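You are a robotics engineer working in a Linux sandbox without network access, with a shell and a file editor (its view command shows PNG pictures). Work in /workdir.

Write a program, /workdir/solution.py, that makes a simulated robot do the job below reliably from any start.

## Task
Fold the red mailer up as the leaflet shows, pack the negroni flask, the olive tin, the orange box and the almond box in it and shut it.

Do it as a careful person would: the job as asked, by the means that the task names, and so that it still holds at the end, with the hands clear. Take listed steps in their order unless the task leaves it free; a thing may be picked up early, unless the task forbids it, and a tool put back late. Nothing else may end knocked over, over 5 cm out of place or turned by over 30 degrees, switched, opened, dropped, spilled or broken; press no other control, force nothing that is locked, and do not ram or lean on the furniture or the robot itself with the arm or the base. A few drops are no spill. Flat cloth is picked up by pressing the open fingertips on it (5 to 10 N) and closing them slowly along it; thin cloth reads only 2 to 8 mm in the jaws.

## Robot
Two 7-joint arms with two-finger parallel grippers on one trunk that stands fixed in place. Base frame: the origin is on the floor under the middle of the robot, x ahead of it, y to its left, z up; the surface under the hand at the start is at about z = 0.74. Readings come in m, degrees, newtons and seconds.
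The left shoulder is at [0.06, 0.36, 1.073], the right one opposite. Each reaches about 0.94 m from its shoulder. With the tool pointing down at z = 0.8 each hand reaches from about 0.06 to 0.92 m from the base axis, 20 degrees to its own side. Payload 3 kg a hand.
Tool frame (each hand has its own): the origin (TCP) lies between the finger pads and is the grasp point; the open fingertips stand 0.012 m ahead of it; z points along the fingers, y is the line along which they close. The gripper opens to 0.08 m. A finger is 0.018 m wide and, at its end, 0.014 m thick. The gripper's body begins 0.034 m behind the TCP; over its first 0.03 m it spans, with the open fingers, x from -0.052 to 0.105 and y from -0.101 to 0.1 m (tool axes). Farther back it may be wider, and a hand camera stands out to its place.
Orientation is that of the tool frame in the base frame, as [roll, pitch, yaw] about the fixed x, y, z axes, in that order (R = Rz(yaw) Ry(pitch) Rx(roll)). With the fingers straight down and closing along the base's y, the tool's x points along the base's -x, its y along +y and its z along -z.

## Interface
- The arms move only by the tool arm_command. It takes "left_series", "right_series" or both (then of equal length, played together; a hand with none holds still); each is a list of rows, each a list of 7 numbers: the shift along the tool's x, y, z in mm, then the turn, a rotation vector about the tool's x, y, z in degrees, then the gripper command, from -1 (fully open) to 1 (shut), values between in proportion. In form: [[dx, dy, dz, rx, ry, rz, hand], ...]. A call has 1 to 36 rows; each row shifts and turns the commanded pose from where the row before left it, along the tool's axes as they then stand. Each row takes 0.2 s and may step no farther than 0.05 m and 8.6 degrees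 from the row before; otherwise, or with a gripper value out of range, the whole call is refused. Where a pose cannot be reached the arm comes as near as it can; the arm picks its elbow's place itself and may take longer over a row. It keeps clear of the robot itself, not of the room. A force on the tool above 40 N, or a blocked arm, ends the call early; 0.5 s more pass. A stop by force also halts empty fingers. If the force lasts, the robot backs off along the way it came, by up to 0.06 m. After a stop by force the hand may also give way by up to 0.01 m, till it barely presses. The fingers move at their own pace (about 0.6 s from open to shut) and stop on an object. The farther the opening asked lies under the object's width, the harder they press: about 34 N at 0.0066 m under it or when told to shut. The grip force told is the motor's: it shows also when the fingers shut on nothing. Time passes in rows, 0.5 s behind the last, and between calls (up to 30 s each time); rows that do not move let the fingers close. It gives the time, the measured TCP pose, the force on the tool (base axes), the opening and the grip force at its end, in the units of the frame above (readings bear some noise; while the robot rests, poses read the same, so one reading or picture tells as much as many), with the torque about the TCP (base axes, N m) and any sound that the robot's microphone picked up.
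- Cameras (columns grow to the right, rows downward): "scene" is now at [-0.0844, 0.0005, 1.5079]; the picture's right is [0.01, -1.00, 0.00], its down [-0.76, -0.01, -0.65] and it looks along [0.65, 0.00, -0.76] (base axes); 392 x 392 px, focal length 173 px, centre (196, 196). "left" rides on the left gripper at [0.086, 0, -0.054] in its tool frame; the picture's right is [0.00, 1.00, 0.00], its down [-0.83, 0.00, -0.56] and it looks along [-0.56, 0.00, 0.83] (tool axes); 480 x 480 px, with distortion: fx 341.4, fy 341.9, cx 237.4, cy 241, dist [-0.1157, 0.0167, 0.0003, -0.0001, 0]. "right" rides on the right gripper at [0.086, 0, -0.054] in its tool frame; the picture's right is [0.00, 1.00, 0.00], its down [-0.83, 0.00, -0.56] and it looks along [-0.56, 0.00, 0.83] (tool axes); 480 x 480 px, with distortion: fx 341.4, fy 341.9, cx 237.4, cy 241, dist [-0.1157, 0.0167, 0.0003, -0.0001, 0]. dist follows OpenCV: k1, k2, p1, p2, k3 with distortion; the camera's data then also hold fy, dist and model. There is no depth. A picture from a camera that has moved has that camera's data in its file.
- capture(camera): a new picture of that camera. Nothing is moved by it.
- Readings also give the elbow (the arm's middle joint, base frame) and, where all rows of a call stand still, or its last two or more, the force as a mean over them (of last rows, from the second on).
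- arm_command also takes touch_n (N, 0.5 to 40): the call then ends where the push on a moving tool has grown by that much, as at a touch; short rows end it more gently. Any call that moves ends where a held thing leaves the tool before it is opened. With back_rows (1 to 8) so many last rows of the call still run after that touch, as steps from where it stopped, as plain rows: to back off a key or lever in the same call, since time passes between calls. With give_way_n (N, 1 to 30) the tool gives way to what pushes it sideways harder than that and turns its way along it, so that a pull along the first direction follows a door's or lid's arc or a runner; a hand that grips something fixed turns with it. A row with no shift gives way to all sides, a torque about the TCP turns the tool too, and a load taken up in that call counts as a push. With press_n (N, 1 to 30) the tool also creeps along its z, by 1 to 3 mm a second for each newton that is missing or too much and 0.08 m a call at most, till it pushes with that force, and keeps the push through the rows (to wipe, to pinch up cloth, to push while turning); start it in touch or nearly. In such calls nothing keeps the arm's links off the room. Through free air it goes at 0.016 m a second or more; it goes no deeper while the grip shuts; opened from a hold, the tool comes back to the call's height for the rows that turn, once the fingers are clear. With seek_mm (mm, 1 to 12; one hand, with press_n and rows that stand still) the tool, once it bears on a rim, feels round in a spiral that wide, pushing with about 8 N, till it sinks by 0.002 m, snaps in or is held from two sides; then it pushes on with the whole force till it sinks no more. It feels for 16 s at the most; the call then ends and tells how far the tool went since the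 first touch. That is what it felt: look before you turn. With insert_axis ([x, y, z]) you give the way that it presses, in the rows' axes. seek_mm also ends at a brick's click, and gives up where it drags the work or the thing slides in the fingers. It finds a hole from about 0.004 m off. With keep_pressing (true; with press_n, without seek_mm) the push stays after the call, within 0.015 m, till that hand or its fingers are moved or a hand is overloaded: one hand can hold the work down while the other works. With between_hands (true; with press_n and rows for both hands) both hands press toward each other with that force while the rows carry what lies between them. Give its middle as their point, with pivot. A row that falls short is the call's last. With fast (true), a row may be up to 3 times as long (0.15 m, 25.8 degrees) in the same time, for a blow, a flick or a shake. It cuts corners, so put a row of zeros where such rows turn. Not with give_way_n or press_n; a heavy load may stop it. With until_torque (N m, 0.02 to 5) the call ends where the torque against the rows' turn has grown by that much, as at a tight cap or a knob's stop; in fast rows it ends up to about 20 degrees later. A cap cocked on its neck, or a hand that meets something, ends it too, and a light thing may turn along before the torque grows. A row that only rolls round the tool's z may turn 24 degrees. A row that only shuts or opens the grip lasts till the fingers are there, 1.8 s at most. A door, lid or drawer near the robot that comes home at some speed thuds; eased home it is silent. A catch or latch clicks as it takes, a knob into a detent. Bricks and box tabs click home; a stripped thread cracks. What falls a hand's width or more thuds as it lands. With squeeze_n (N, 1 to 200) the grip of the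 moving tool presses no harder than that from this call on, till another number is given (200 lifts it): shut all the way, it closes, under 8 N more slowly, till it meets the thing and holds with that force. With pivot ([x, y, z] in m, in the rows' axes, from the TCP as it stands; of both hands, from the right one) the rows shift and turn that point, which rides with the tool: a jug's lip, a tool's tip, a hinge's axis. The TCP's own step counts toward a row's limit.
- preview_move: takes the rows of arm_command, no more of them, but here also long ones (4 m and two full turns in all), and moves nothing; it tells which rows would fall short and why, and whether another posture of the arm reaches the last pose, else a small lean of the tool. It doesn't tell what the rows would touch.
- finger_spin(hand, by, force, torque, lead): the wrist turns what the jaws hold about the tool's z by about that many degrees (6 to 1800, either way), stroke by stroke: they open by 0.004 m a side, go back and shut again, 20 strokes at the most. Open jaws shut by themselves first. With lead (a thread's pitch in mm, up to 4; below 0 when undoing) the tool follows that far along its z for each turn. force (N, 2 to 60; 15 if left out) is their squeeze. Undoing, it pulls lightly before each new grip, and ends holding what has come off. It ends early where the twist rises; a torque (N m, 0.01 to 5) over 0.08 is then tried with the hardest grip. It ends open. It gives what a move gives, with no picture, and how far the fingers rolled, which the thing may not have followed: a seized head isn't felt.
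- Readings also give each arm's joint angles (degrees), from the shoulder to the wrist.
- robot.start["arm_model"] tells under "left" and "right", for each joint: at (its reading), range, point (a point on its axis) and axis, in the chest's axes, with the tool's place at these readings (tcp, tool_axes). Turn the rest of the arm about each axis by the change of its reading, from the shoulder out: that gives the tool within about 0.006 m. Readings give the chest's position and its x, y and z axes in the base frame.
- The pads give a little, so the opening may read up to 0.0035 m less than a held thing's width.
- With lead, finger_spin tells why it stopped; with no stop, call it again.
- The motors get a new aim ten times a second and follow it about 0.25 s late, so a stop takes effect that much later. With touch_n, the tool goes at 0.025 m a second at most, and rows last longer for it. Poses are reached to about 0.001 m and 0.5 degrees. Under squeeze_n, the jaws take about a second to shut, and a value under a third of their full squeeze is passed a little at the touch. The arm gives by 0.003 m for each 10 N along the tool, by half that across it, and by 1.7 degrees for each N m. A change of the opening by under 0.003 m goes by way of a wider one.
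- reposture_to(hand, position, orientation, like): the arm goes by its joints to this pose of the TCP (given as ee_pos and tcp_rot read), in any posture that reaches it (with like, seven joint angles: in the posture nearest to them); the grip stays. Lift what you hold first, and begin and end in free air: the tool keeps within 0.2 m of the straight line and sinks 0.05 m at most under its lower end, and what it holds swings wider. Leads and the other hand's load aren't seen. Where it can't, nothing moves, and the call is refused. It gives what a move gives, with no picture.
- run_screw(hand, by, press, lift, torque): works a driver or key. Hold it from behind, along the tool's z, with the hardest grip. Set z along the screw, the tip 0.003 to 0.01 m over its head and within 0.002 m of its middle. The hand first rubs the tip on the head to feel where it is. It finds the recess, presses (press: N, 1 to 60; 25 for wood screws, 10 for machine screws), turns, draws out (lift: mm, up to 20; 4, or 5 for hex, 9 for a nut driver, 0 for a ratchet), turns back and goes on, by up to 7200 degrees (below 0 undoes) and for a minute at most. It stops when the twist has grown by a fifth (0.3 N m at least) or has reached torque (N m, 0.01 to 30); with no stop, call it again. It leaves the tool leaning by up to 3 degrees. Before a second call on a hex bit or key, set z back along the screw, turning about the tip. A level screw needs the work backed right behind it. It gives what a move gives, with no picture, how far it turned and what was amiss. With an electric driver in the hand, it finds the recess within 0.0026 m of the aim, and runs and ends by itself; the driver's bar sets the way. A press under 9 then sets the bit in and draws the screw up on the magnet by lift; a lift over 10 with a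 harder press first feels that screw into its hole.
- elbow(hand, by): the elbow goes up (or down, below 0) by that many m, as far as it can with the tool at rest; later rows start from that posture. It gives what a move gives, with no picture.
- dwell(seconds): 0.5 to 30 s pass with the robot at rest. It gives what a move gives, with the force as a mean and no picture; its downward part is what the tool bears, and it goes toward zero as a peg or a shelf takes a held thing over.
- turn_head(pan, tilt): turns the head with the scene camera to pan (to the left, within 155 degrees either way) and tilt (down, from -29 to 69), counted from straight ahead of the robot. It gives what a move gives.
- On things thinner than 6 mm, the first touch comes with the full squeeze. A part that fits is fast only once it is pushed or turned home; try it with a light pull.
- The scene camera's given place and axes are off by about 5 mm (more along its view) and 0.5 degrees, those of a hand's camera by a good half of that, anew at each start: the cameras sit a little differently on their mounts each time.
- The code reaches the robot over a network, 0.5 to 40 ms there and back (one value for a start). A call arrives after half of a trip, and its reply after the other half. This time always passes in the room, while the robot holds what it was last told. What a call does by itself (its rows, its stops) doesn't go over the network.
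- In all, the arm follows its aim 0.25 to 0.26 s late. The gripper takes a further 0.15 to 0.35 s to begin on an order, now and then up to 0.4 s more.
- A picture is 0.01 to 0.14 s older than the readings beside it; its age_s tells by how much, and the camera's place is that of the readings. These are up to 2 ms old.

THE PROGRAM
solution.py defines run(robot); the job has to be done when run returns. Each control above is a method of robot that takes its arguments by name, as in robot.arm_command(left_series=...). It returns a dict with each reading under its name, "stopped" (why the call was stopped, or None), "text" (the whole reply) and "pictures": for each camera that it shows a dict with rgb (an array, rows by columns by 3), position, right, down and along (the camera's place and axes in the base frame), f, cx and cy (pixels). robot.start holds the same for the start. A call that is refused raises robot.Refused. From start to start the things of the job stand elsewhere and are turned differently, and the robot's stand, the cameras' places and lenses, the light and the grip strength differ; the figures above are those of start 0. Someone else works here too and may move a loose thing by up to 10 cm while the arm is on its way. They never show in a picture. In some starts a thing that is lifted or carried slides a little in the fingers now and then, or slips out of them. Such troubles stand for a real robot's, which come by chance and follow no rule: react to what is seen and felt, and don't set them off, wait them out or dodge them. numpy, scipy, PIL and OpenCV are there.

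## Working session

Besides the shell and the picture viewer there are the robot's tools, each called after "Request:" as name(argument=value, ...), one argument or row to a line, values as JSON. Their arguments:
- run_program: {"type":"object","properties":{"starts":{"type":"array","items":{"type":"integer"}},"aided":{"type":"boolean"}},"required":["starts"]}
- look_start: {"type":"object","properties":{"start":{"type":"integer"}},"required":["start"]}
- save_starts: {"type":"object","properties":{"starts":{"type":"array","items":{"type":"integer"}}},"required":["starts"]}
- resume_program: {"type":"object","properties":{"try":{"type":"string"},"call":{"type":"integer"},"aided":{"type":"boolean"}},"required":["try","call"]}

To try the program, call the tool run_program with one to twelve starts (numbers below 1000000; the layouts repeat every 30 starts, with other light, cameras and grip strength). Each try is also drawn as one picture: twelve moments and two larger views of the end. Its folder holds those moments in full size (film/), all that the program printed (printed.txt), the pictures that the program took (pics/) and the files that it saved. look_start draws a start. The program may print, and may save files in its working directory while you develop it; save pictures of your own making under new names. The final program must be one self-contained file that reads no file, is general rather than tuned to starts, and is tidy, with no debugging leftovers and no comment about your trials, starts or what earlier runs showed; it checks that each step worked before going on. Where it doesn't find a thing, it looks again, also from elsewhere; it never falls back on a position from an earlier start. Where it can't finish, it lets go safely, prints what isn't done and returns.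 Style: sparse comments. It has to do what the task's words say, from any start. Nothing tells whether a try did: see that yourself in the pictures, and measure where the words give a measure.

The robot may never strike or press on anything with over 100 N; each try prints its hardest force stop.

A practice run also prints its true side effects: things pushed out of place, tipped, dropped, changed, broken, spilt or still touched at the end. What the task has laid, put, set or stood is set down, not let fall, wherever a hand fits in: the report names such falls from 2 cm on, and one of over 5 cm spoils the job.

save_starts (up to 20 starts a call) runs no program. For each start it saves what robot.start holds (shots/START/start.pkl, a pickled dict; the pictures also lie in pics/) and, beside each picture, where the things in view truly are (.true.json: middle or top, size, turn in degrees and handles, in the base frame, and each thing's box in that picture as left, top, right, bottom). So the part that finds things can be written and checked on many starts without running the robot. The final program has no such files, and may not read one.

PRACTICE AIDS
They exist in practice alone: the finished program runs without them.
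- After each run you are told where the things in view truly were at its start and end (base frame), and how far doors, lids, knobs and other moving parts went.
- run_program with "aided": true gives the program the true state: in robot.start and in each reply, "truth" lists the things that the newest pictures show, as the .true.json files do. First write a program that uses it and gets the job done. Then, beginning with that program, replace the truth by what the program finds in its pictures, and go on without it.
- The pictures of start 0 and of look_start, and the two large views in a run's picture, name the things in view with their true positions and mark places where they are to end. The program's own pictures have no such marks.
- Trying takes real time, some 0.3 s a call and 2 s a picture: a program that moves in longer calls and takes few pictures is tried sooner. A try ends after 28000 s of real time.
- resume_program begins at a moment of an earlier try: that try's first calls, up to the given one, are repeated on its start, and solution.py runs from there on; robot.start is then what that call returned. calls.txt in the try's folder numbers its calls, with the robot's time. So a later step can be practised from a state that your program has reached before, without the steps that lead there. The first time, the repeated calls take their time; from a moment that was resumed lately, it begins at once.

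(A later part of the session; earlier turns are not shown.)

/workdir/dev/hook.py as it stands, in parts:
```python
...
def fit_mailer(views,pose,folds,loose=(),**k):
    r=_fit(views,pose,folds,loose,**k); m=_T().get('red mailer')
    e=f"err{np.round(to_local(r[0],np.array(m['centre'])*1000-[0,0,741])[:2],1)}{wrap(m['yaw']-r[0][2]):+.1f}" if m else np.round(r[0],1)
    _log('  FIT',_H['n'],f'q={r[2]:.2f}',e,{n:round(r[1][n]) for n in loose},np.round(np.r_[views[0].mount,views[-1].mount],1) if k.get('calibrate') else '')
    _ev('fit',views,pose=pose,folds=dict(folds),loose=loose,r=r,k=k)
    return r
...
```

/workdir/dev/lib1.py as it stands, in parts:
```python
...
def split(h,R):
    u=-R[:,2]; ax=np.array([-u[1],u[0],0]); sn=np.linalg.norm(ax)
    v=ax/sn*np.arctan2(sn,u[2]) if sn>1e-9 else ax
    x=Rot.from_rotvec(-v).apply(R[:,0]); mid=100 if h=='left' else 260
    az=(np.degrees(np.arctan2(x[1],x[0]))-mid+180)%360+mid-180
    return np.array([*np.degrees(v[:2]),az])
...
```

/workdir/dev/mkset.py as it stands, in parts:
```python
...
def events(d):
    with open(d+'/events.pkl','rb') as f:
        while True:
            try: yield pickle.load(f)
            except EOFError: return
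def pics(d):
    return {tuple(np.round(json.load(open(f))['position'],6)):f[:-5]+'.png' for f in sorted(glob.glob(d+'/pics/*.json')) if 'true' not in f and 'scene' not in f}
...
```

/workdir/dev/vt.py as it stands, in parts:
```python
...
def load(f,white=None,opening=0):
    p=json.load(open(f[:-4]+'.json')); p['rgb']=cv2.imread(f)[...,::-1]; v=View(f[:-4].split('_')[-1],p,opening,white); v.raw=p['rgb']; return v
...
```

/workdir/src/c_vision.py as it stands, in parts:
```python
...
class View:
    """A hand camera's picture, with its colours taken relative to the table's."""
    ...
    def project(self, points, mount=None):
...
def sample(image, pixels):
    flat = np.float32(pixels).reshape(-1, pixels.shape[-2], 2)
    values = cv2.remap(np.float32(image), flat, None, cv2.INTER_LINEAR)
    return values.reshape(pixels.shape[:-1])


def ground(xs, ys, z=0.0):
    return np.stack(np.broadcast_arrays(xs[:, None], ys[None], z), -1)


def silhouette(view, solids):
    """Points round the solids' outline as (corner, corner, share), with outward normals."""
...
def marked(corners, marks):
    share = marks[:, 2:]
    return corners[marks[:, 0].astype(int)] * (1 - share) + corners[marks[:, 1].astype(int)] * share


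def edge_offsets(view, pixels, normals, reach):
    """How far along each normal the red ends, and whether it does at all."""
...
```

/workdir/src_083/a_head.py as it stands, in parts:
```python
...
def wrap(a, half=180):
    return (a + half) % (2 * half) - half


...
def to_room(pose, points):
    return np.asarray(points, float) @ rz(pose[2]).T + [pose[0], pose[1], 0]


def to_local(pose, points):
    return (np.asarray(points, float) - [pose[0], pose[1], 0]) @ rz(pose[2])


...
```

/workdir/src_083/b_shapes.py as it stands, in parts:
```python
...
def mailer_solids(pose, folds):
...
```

View /workdir/dev/v.png

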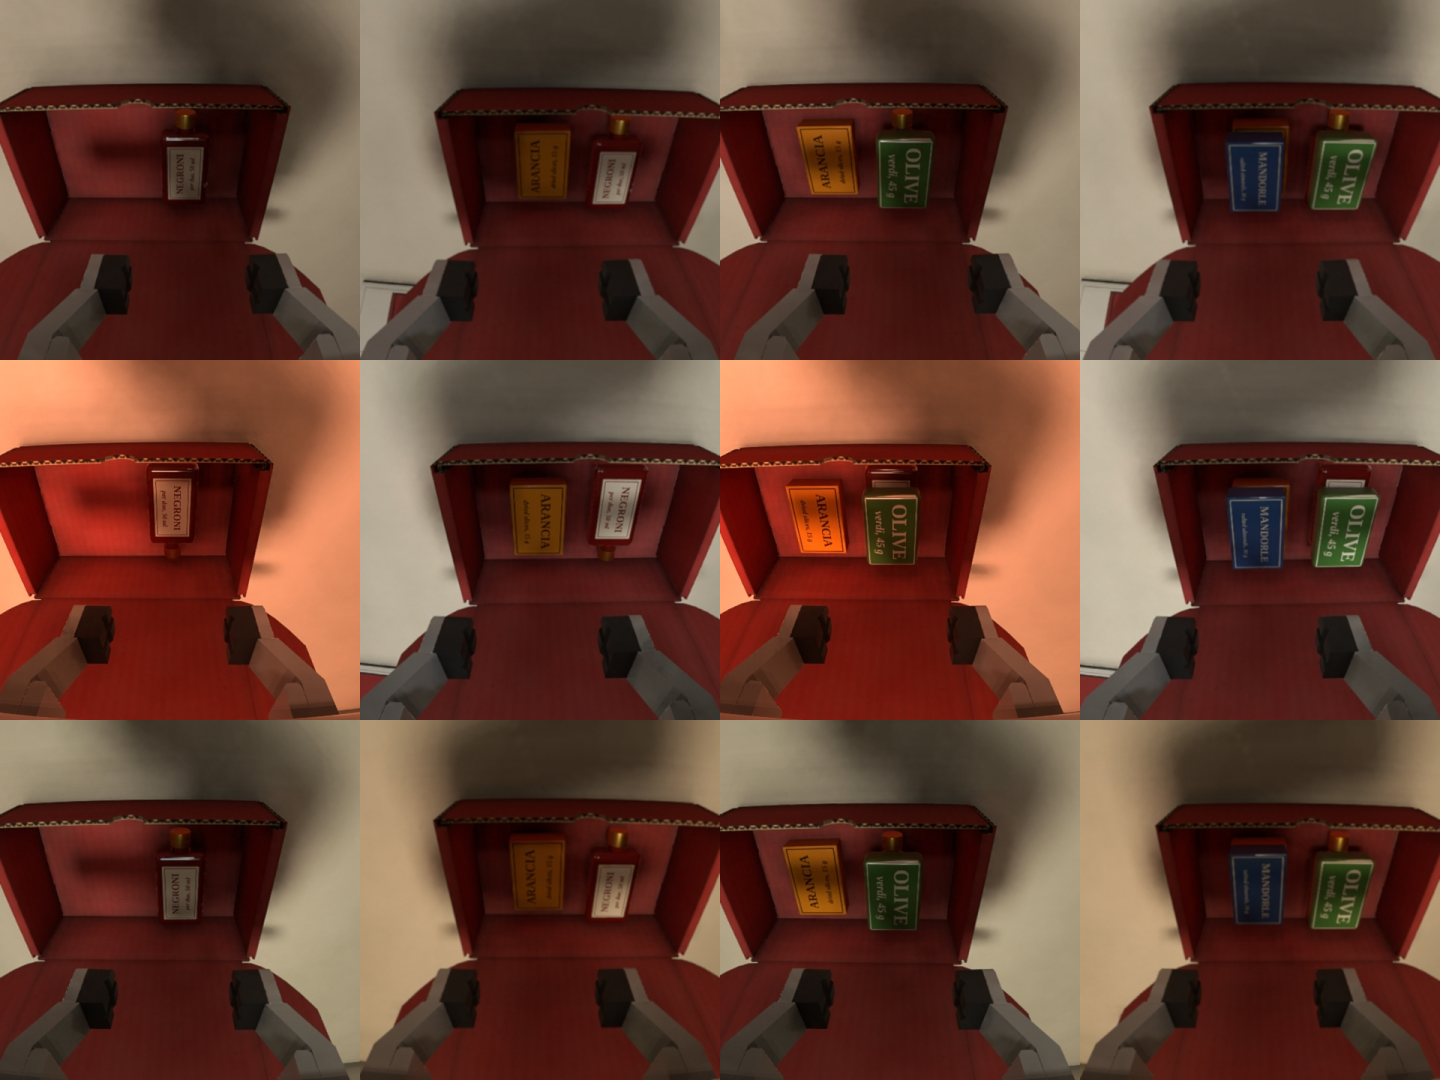

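```bash
cd /workdir && head -20 dev/vt.py; cat > dev/t6.py <<'EOF'
exec(open('/workdir/dev/mkset.py').read().split("if __name__=='__main__':\n    out")[0])
NM={'front':'front wall','back':'back wall','lid':'lid','tuck':'tuck flap'}
def mk(P,e):
    V=[]
    for hand,key,opening,white,mount in e['views']:
        f=P[tuple(np.round(key,6))]; d=json.load(open(f[:-4]+'.json')); d['rgb']=cv2.imread(f)[:,:,::-1]
        v=View(hand,d,opening,white); v.mount=mount; V.append(v)
    return V
def cases(pat):
    for d in sorted(sum((glob.glob('/workdir/runs/'+p+'*') for p in pat),[])):
        P=pics(d); last=None; k=0
        for e in events(d):
            if e['kind']=='fit' and e['loose'] and e['n']!=last and 'red mailer' in e['truth']:
                last=e['n']; k+=1; m=e['truth']['red mailer']
                yield d[14:],k,e,mk(P,e),np.array([m['centre'][0]*1000,m['centre'][1]*1000,m['yaw']])
def err(r,e,tp):
    d=to_local(r[0],[tp[0],tp[1],0]); return [d[0],d[1],wrap(tp[2]-r[0][2])]+[max([abs(r[1][n]-e['truth'][NM[n]]['now']) for n in e['loose'] if NM[n] in e['truth']]+[0]),r[2]]
if __name__=='__main__':
    import time
    R={}; t0=time.time()
    for d,k,e,V,tp in cases(['089','090','091']):
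        a=fit_mailer(V,e['pose'],e['folds'],e['loose']); b=fit_mailer(V,a[0],e['folds'],e['loose'])
        c=fit_mailer(V,e['pose'],e['folds'],()); c2=fit_mailer(V,c[0],e['folds'],e['loose'],reaches=(9,5,3))
        R.setdefault(k,[]).append([err(x,e,tp) for x in (a,b,c,c2)])
    for k in R:
        A=np.array(R[k]); print(k,len(A))
        for j in range(4): print('   ',j,'mean',np.round(A[:,j,:3].mean(0),1),'max',np.round(np.abs(A[:,j,:4]).max(0),1),'q',np.round([A[:,j,4].min(),A[:,j,4].mean()],2))
    print(time.time()-t0)
EOF
dev/b final; python3 dev/t6.py
```

```text
import sys,json,glob,time,numpy as np,cv2
src=''.join(open(f'/workdir/src/{f}.py').read() for f in ('a_head','b_shapes','c_vision')); exec(compile(src,'src','exec'))
np.set_printoptions(suppress=True,precision=1,linewidth=200)
PIV={'back wall':(0,88.4),'lid':(0,175),'tuck flap':(0,258.5),'front wall':(0,-88)}
for _n,_s in (('left',-1),('right',1)):
    for _k,_v in {'outer wall':(128.3,0),'wall top':(160.8,0),'inner wall':(192.6,0),'back ear':(121,87.3),'front ear':(121,-87.3),'lid wing':(108,177.5)}.items(): PIV[_n+' '+_k]=(_s*_v[0],_v[1])
def truth(n):
    T={}
    for f in glob.glob(f'/workdir/shots/{n%30}/pics/*.true.json'):
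        for t in json.load(open(f))['things']: T[t['name'].replace('red mailer ','')]=t
    A=[(0,0)]+[PIV[n] for n in T if n in PIV]; W=[T['red mailer']['centre'][:2]]+[T[n]['centre'][:2] for n in T if n in PIV]
    A=np.array(A,float); W=np.array(W)*1000; a=A-A.mean(0); w=W-W.mean(0)
    yaw=np.degrees(np.arctan2((a[:,0]*w[:,1]-a[:,1]*w[:,0]).sum(),(a*w).sum())); o=W.mean(0)-rz(yaw)[:2,:2]@A.mean(0)
    return T,np.array([*o,yaw])
def load(f,white=None,opening=0):
    p=json.load(open(f[:-4]+'.json')); p['rgb']=cv2.imread(f)[...,::-1]; v=View(f[:-4].split('_')[-1],p,opening,white); v.raw=p['rgb']; return v
def loadall(fs):
    W={}; V=[]
    for f in fs:
        v=load(f,W.get(f[-8:])); W[f[-8:]]=v.white; V.append(v)
1 18
    0 mean [-0.7 -0.9 -0.2] max [ 1.9  1.8  0.7 22.5] q [0.7 0.8]
    1 mean [-0.7 -1.  -0.2] max [1.9 1.8 0.7 3.4] q [0.7 0.8]
    2 mean [ 0.1 -1.4  0. ] max [1.3 4.  0.6 1.8] q [0.5 0.7]
    3 mean [-0.7 -1.  -0.2] max [1.9 1.8 0.7 3.3] q [0.6 0.8]
2 17
    0 mean [-0.5  0.2 -0.1] max [1.3 2.  0.6 8.1] q [0.7 0.8]
    1 mean [-0.6  0.1 -0.1] max [1.3 2.  0.7 8.1] q [0.7 0.8]
    2 mean [-0.1  0.4  0. ] max [1.5 1.8 0.6 4. ] q [0.6 0.7]
    3 mean [-0.6  0.1 -0.1] max [1.3 2.  0.7 8.1] q [0.7 0.8]
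3 17
    0 mean [-0.1 -1.   0.4] max [0.8 2.1 0.9 2.2] q [0.7 0.8]
    1 mean [-0.1 -1.   0.4] max [0.8 2.1 0.9 2.2] q [0.7 0.8]
    2 mean [-0.2 -1.1  0.4] max [0.9 2.2 0.9 6.8] q [0.6 0.7]
    3 mean [-0.1 -1.   0.4] max [0.8 2.1 0.9 2.2] q [0.7 0.8]
4 17
    0 mean [ 0.4 -1.9 -0.4] max [1.4 6.1 1.4 2.3] q [0.6 0.8]
    1 mean [ 0.4 -1.9 -0.4] max [1.4 6.1 1.4 2.4] q [0.6 0.8]
    2 mean [ 0.6 -1.8 -0.4] max [1.6 6.  1.5 3.4] q [0.5 0.6]
    3 mean [ 0.5 -2.  -0.5] max [1.6 6.5 1.6 2.6] q [0.6 0.8]
5 17
    0 mean [-0.2 -0.8 -0.2] max [1.3 1.9 0.8 1.6] q [0.8 0.8]
    1 mean [-0.2 -0.8 -0.2] max [1.3 1.9 0.8 1.6] q [0.8 0.8]
    2 mean [ 0.1 -1.  -0.2] max [1.1 2.2 0.9 3.7] q [0.6 0.8]
    3 mean [-0.2 -0.8 -0.2] max [1.3 1.9 0.8 1.6] q [0.8 0.8]
6 17
    0 mean [-0.1 -1.2  0.3] max [0.8 1.9 0.9 0. ] q [0.9 0.9]
    1 mean [-0.1 -1.2  0.3] max [0.8 1.9 0.9 0. ] q [0.8 0.9]
    2 mean [-0.3 -0.8  0.2] max [1.  1.5 0.7 0. ] q [0.7 0.8]
    3 mean [-0.1 -1.2  0.3] max [0.8 1.8 0.9 0. ] q [0.9 0.9]
7 12
    0 mean [-0.2 -1.6  0.2] max [0.9 7.6 0.6 0. ] q [0.8 0.9]
    1 mean [-0.2 -1.6  0.2] max [0.9 7.6 0.6 0. ] q [0.8 0.9]
    2 mean [-0.2 -1.1  0.3] max [0.9 1.8 0.6 0. ] q [0.8 0.9]
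    3 mean [-0.2 -1.   0.3] max [0.9 1.7 0.6 0. ] q [0.8 0.9]
8 12
    0 mean [-0.3 -1.8  0.2] max [1.3 4.8 0.8 0. ] q [0.7 0.8]
    1 mean [-0.3 -1.8  0.2] max [1.3 4.7 0.8 0. ] q [0.7 0.8]
    2 mean [-0.1 -1.4  0.3] max [0.9 4.9 1.  0. ] q [0.7 0.8]
    3 mean [-0.3 -1.8  0.2] max [1.3 4.7 0.8 0. ] q [0.7 0.8]
9 12
    0 mean [-0.3 -1.5  0.1] max [1.6 6.  0.7 0. ] q [0.7 0.8]
    1 mean [-0.3 -1.5  0. ] max [1.6 6.  0.7 0. ] q [0.7 0.8]
    2 mean [-0.3 -1.2  0.1] max [1.3 5.8 0.6 0. ] q [0.6 0.7]
    3 mean [-0.3 -1.5  0. ] max [1.6 6.  0.7 0. ] q [0.7 0.8]
10 12
    0 mean [-0.1 -0.4  0.1] max [ 1.3  0.9  0.5 33.7] q [0.8 0.9]
    1 mean [-0.  -0.5  0.1] max [ 1.2  0.9  0.5 32.4] q [0.8 0.9]
    2 mean [-0.  -0.4  0.1] max [1.2 0.9 0.5 2.2] q [0.7 0.8]
    3 mean [-0.  -0.4  0.1] max [ 1.3  0.9  0.5 26.9] q [0.8 0.9]
238.31360697746277
```

```bash
cd /workdir && cat > dev/t7.py <<'EOF'
exec(open('/workdir/dev/t6.py').read().split("if __name__=='__main__':\n    import time")[0])
def draw(v,f,pose,folds):
    im=np.ascontiguousarray(np.clip(v.rgb*(200/np.percentile(v.rgb,95)),0,255).astype(np.uint8)[:,:,::-1])
    S=mailer_solids(pose,folds); marks,normals=silhouette(v,S); px=v.project(marked(np.vstack(S),marks)); o,fd=edge_offsets(v,px,normals,3)
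    for p,k,oo in zip(px,fd,o): cv2.circle(im,tuple(np.int32(p+.5)),1,(0,255,0) if k and abs(oo)<2 else (255,0,0),-1)
    return im
ims=[]
for d,k,e,V,tp in cases(['089','090','091']):
    er=err(e['r'],e,tp)
    if k==10: print(d,'lid',round(e['r'][1]['lid']),end='; ')
    if abs(er[1])>3.3 and k<10:
        print(d,k,np.round(er,1),{n:round(e['r'][1][n]) for n in e['loose']},{n:e['truth'][n]['now'] for n in ('lid','tuck flap','back wall','front wall') if n in e['truth']})
        if len(ims)<6: ims.append(np.vstack([draw(v,None,*e['r'][:2]) for v in V]))
cv2.imwrite('/workdir/dev/v.png',np.hstack(ims[:3]))
EOF
python3 dev/t7.py
```

```text
089_start116 4 [ 1.  -5.6 -1.1  0.   0.7] {'front': 85, 'back': 94} {'lid': 1.4, 'tuck flap': 0.7}
089_start125 4 [-0.2 -4.7 -1.3  0.   0.7] {'front': 86, 'back': 91} {'lid': 1.2, 'tuck flap': 0.8}
089_start137 4 [ 1.4 -4.4 -1.3  0.   0.7] {'front': 90, 'back': 92} {'lid': 0.7, 'tuck flap': 0.7}
089_start5 4 [ 1.  -6.1 -1.4  0.   0.6] {'front': 86, 'back': 92} {'lid': 0.8, 'tuck flap': 0.8}
090_start10 lid 100; 090_start12 7 [ 0.5 -7.6 -0.2  0.   0.8] {'back': 90} {'tuck flap': 0.6}
090_start12 8 [ 0.2 -4.8  0.6  0.   0.7] {'back': 90} {'tuck flap': 56.6}
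090_start12 9 [-0.1 -6.   0.4  0.   0.7] {'back': 90} {'tuck flap': 56.0}
090_start12 lid 126; 090_start13 lid 101; 090_start14 lid 101; 090_start15 4 [ 1.1 -4.4 -1.4  0.   0.7] {'front': 88, 'back': 92} {'lid': 0.9, 'tuck flap': 0.7}
090_start15 lid 118; 091_start136 lid 101; 091_start138 lid 117; 091_start139 lid 101; 091_start141 lid 100; 091_start142 lid 101; 091_start143 lid 117; 091_start144 lid 121; 
```

View /workdir/dev/v.png

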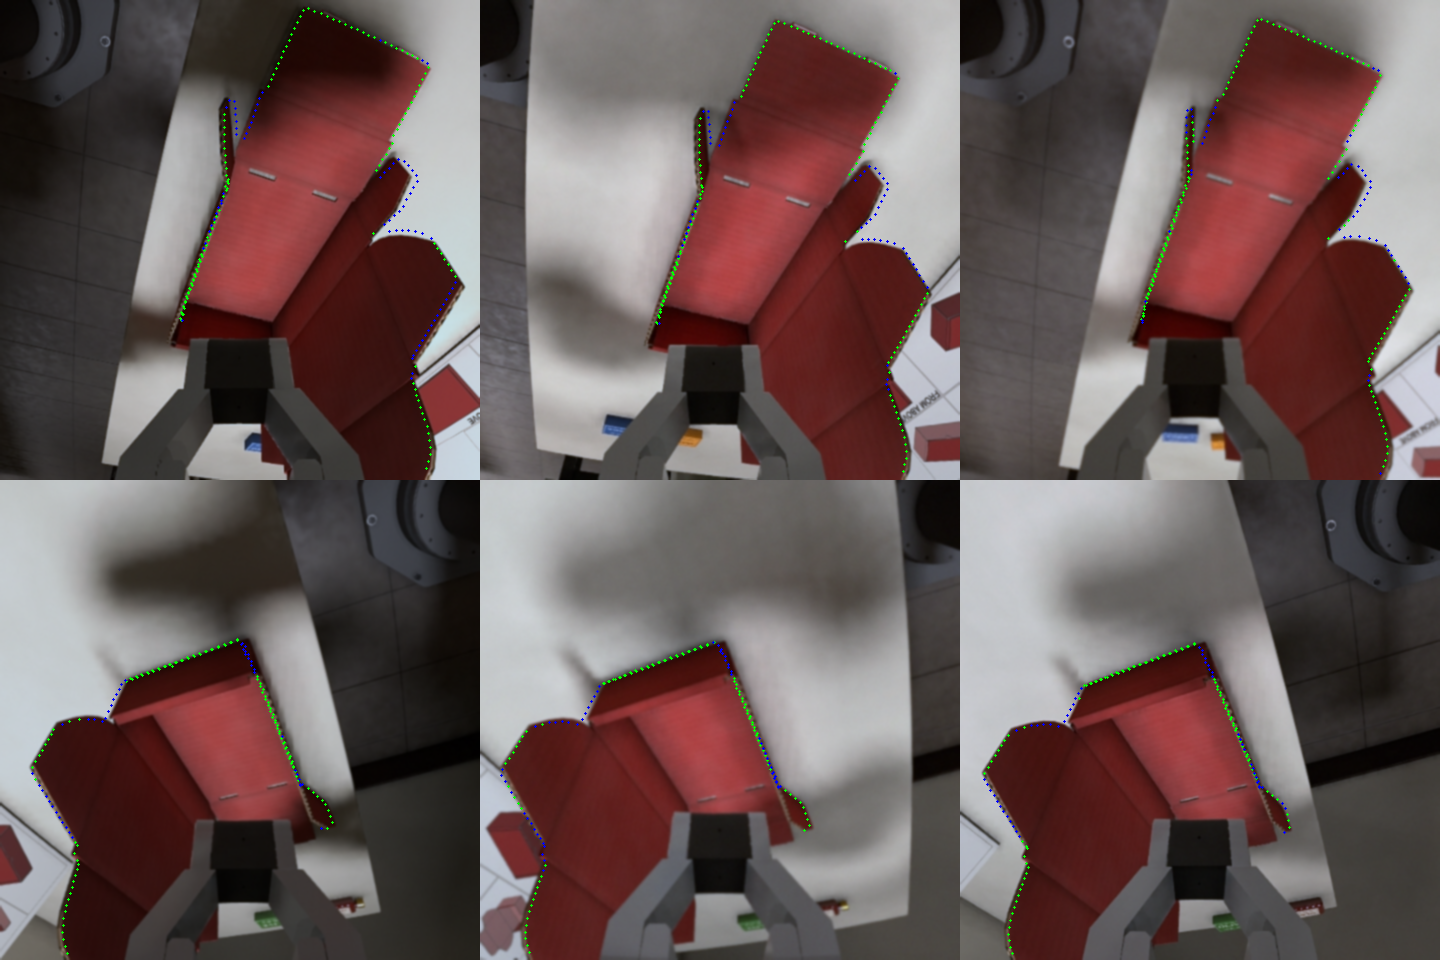

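```bash
cd /workdir && cat > dev/t8.py <<'EOF'
exec(open('/workdir/dev/t6.py').read().split("if __name__=='__main__':\n    import time")[0])
R={}
for d,k,e,V,tp in cases(['089','090','091']):
    if k in (3,5,6): continue
    out=[]; reds=[v.red for v in V]
    for n in (1,5,7,9):
        for v,r in zip(V,reds): v.red=cv2.morphologyEx(np.float32(r),cv2.MORPH_CLOSE,cv2.getStructuringElement(cv2.MORPH_ELLIPSE,(n,n)))
        out.append(err(fit_mailer(V,e['pose'],e['folds'],e['loose']),e,tp))
    R.setdefault(k,[]).append(out)
for k in R:
    A=np.array(R[k]); print(k,len(A))
    for j in range(4): print('   ',j,'mean',np.round(A[:,j,:3].mean(0),1),'max',np.round(np.abs(A[:,j,:4]).max(0),1),'q',np.round([A[:,j,4].min()*100,A[:,j,4].mean()*100]))
EOF
python3 dev/t8.py
```

```text
1 18
    0 mean [-0.7 -0.9 -0.2] max [ 1.9  1.8  0.7 22.5] q [69. 83.]
    1 mean [-0.7 -0.9 -0.2] max [2.  1.8 0.7 4. ] q [70. 83.]
    2 mean [-0.7 -0.9 -0.2] max [ 2.   1.8  0.7 12.4] q [62. 82.]
    3 mean [-0.7 -0.9 -0.2] max [ 1.9  1.8  0.7 22.4] q [68. 81.]
2 17
    0 mean [-0.5  0.2 -0.1] max [1.3 2.  0.6 8.1] q [67. 79.]
    1 mean [-0.6  0.1 -0.1] max [1.3 1.9 0.7 8.1] q [69. 79.]
    2 mean [-0.6  0.1 -0.1] max [1.3 1.8 0.7 8. ] q [70. 78.]
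    3 mean [-0.6  0.1 -0.2] max [1.3 2.  0.7 8.2] q [66. 77.]
4 17
    0 mean [ 0.4 -1.9 -0.4] max [1.4 6.1 1.4 2.3] q [63. 79.]
    1 mean [ 0.4 -1.3 -0.3] max [1.4 6.  1.4 2.5] q [61. 78.]
    2 mean [ 0.4 -1.  -0.2] max [1.3 4.6 1.4 2.4] q [63. 79.]
    3 mean [ 0.4 -1.  -0.2] max [1.3 4.6 1.4 2.4] q [63. 78.]
7 12
    0 mean [-0.2 -1.6  0.2] max [0.9 7.6 0.6 0. ] q [79. 90.]
    1 mean [-0.3 -1.   0.2] max [0.9 1.7 0.6 0. ] q [84. 88.]
    2 mean [-0.3 -1.   0.2] max [0.9 1.7 0.6 0. ] q [84. 88.]
    3 mean [-0.3 -1.   0.2] max [1.  1.7 0.6 0. ] q [83. 88.]
8 12
    0 mean [-0.3 -1.8  0.2] max [1.3 4.8 0.8 0. ] q [68. 81.]
    1 mean [-0.3 -1.6  0.2] max [1.4 3.2 0.9 0. ] q [67. 80.]
    2 mean [-0.3 -1.5  0.2] max [1.4 2.4 0.9 0. ] q [67. 81.]
    3 mean [-0.3 -1.5  0.2] max [1.4 2.4 0.9 0. ] q [69. 81.]
9 12
    0 mean [-0.3 -1.5  0.1] max [1.6 6.  0.7 0. ] q [74. 85.]
    1 mean [-0.3 -1.5  0. ] max [1.5 6.4 0.7 0. ] q [72. 84.]
    2 mean [-0.3 -1.5  0.1] max [1.6 6.4 0.7 0. ] q [70. 84.]
    3 mean [-0.3 -1.5  0.1] max [1.7 6.4 0.7 0. ] q [70. 84.]
10 12
    0 mean [-0.1 -0.4  0.1] max [ 1.3  0.9  0.5 33.7] q [77. 87.]
    1 mean [-0.  -0.4  0.1] max [ 1.1  0.9  0.5 30.2] q [77. 87.]
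    2 mean [-0.1 -0.4  0.1] max [ 1.2  0.8  0.5 28.8] q [77. 88.]
    3 mean [-0.1 -0.4  0.1] max [ 1.1  0.9  0.5 28.8] q [77. 87.]
```

```bash
cd /workdir && cat > dev/t9.py <<'EOF'
exec(open('/workdir/dev/t6.py').read().split("if __name__=='__main__':\n    import time")[0])
import matplotlib; matplotlib.use('Agg'); import matplotlib.pyplot as plt
Z={'negroni flask':(-33,22),'orange box':(33,21),'olive tin':(-35,41),'almond box':(35,41)}
plt.figure(figsize=(9,7))
for d in sorted(glob.glob('/workdir/runs/091*')):
    P=pics(d)
    for e in events(d):
        if e['kind']!='packed': continue
        v=mk(P,e)[0]; n=e['name']; x,z=Z[n]
        px=v.project(to_room(e['mailer'],ground(x+np.arange(-12,13,3),4+np.arange(-18,19,3),z)))
        plt.plot(sample(v.yellow,px).ravel(),sample(v.pink,px).ravel(),'.',ms=2,c=dict(zip(Z,'kygb'))[n])
        if n=='negroni flask':
            px=v.project(to_room(e['mailer'],ground(np.arange(5,110,6),np.arange(-40,80,6),3)))
            plt.plot(sample(v.yellow,px).ravel(),sample(v.pink,px).ravel(),'.',ms=2,c='r')
plt.grid(); plt.xlabel('yellow'); plt.ylabel('pink'); plt.savefig('/workdir/dev/v.png',dpi=80)
EOF
python3 dev/t9.py
```

```text
Traceback (most recent call last):
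  File "/workdir/dev/t9.py", line 2, in <module>
    import matplotlib; matplotlib.use('Agg'); import matplotlib.pyplot as plt
    ^^^^^^^^^^^^^^^^^
ModuleNotFoundError: No module named 'matplotlib'
```

View /workdir/dev/v.png

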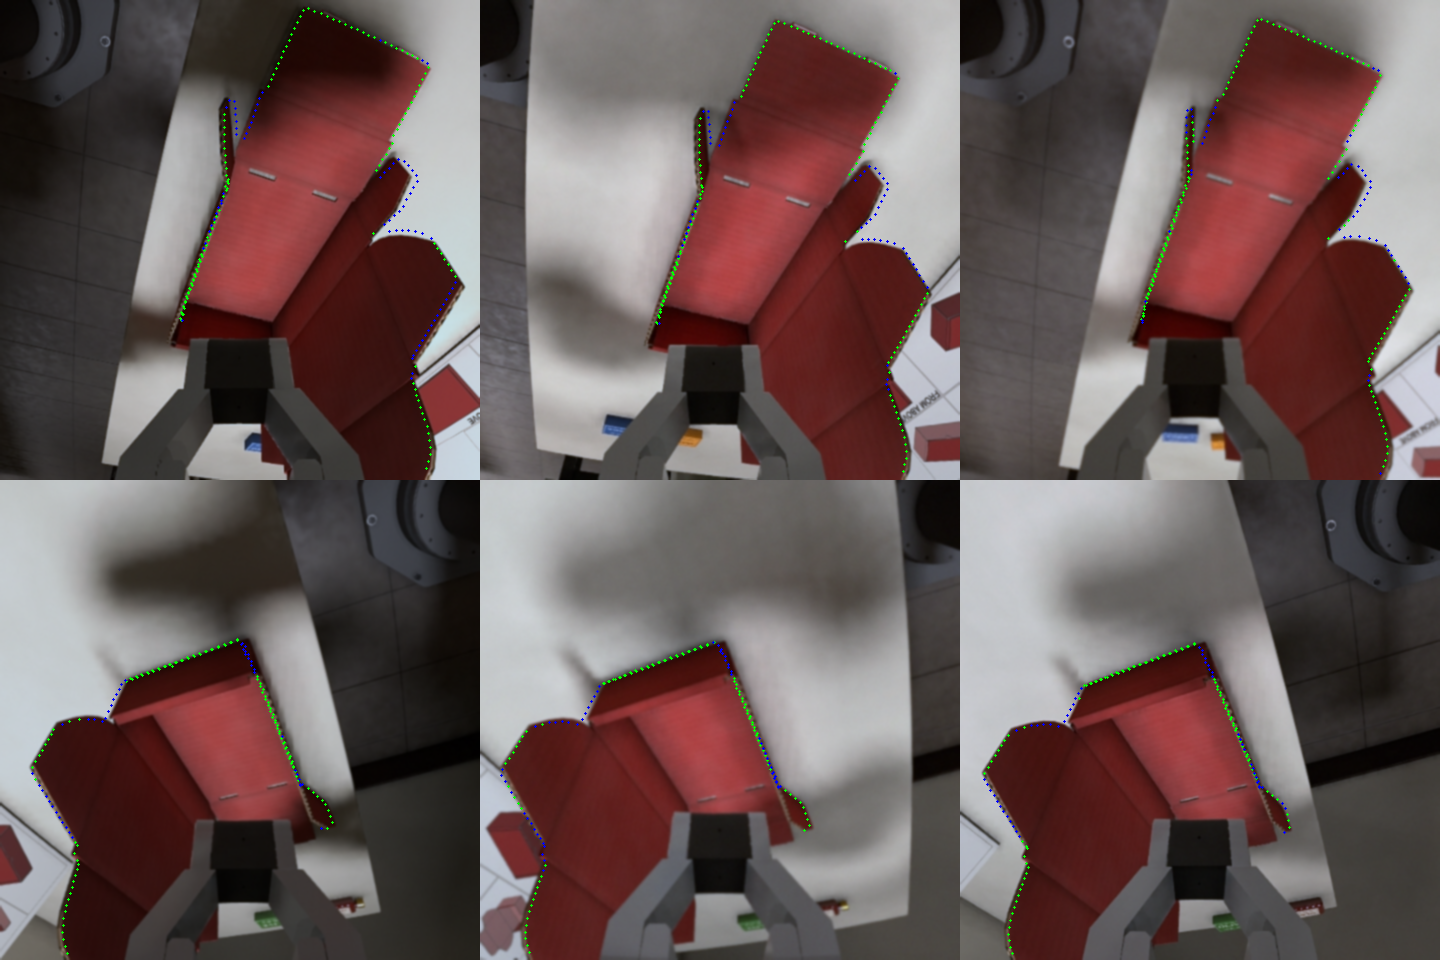

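```bash
cd /workdir && cat > dev/t9.py <<'EOF'
exec(open('/workdir/dev/t6.py').read().split("if __name__=='__main__':\n    import time")[0])
np.set_printoptions(precision=2)
Z={'negroni flask':(-33,22),'orange box':(33,21),'olive tin':(-35,41),'almond box':(35,41)}
D={}
for d in sorted(glob.glob('/workdir/runs/091*')):
    P=pics(d)
    for e in events(d):
        if e['kind']!='packed': continue
        v=mk(P,e)[0]; n=e['name']; x,z=Z[n]
        px=v.project(to_room(e['mailer'],ground(x+np.arange(-12,13,3),4+np.arange(-18,19,3),z)))
        D.setdefault(n,[]).append([np.percentile(sample(c,px),[20,50,80]) for c in (v.yellow,v.pink)])
        if n=='negroni flask':
            px=v.project(to_room(e['mailer'],ground(np.arange(5,110,6),np.arange(-40,80,6),3)))
            D.setdefault('card',[]).append([np.percentile(sample(c,px),[2,50,98]) for c in (v.yellow,v.pink)])
for n,a in D.items():
    a=np.array(a); print(n,'yellow',a[:,0].min(0),a[:,0].max(0),'pink',a[:,1].min(0),a[:,1].max(0))
EOF
python3 dev/t9.py
```

```text
negroni flask yellow [0.05 0.08 0.1 ] [0.11 0.26 0.42] pink [0.05 0.07 0.11] [0.08 0.2  0.24]
card yellow [0.23 0.42 0.94] [0.36 0.51 1.18] pink [0.04 0.74 1.36] [0.6  0.76 1.65]
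orange box yellow [1.22 1.49 1.69] [1.61 1.72 1.81] pink [-0.44 -0.38 -0.3 ] [-0.32 -0.23 -0.07]
olive tin yellow [0.11 0.31 0.49] [0.34 0.62 0.87] pink [-0.78 -0.53 -0.21] [-0.51 -0.31 -0.05]
almond box yellow [-0.72 -0.65 -0.33] [-0.63 -0.5  -0.24] pink [-0.04  0.01  0.05] [0.06 0.1  0.12]
```

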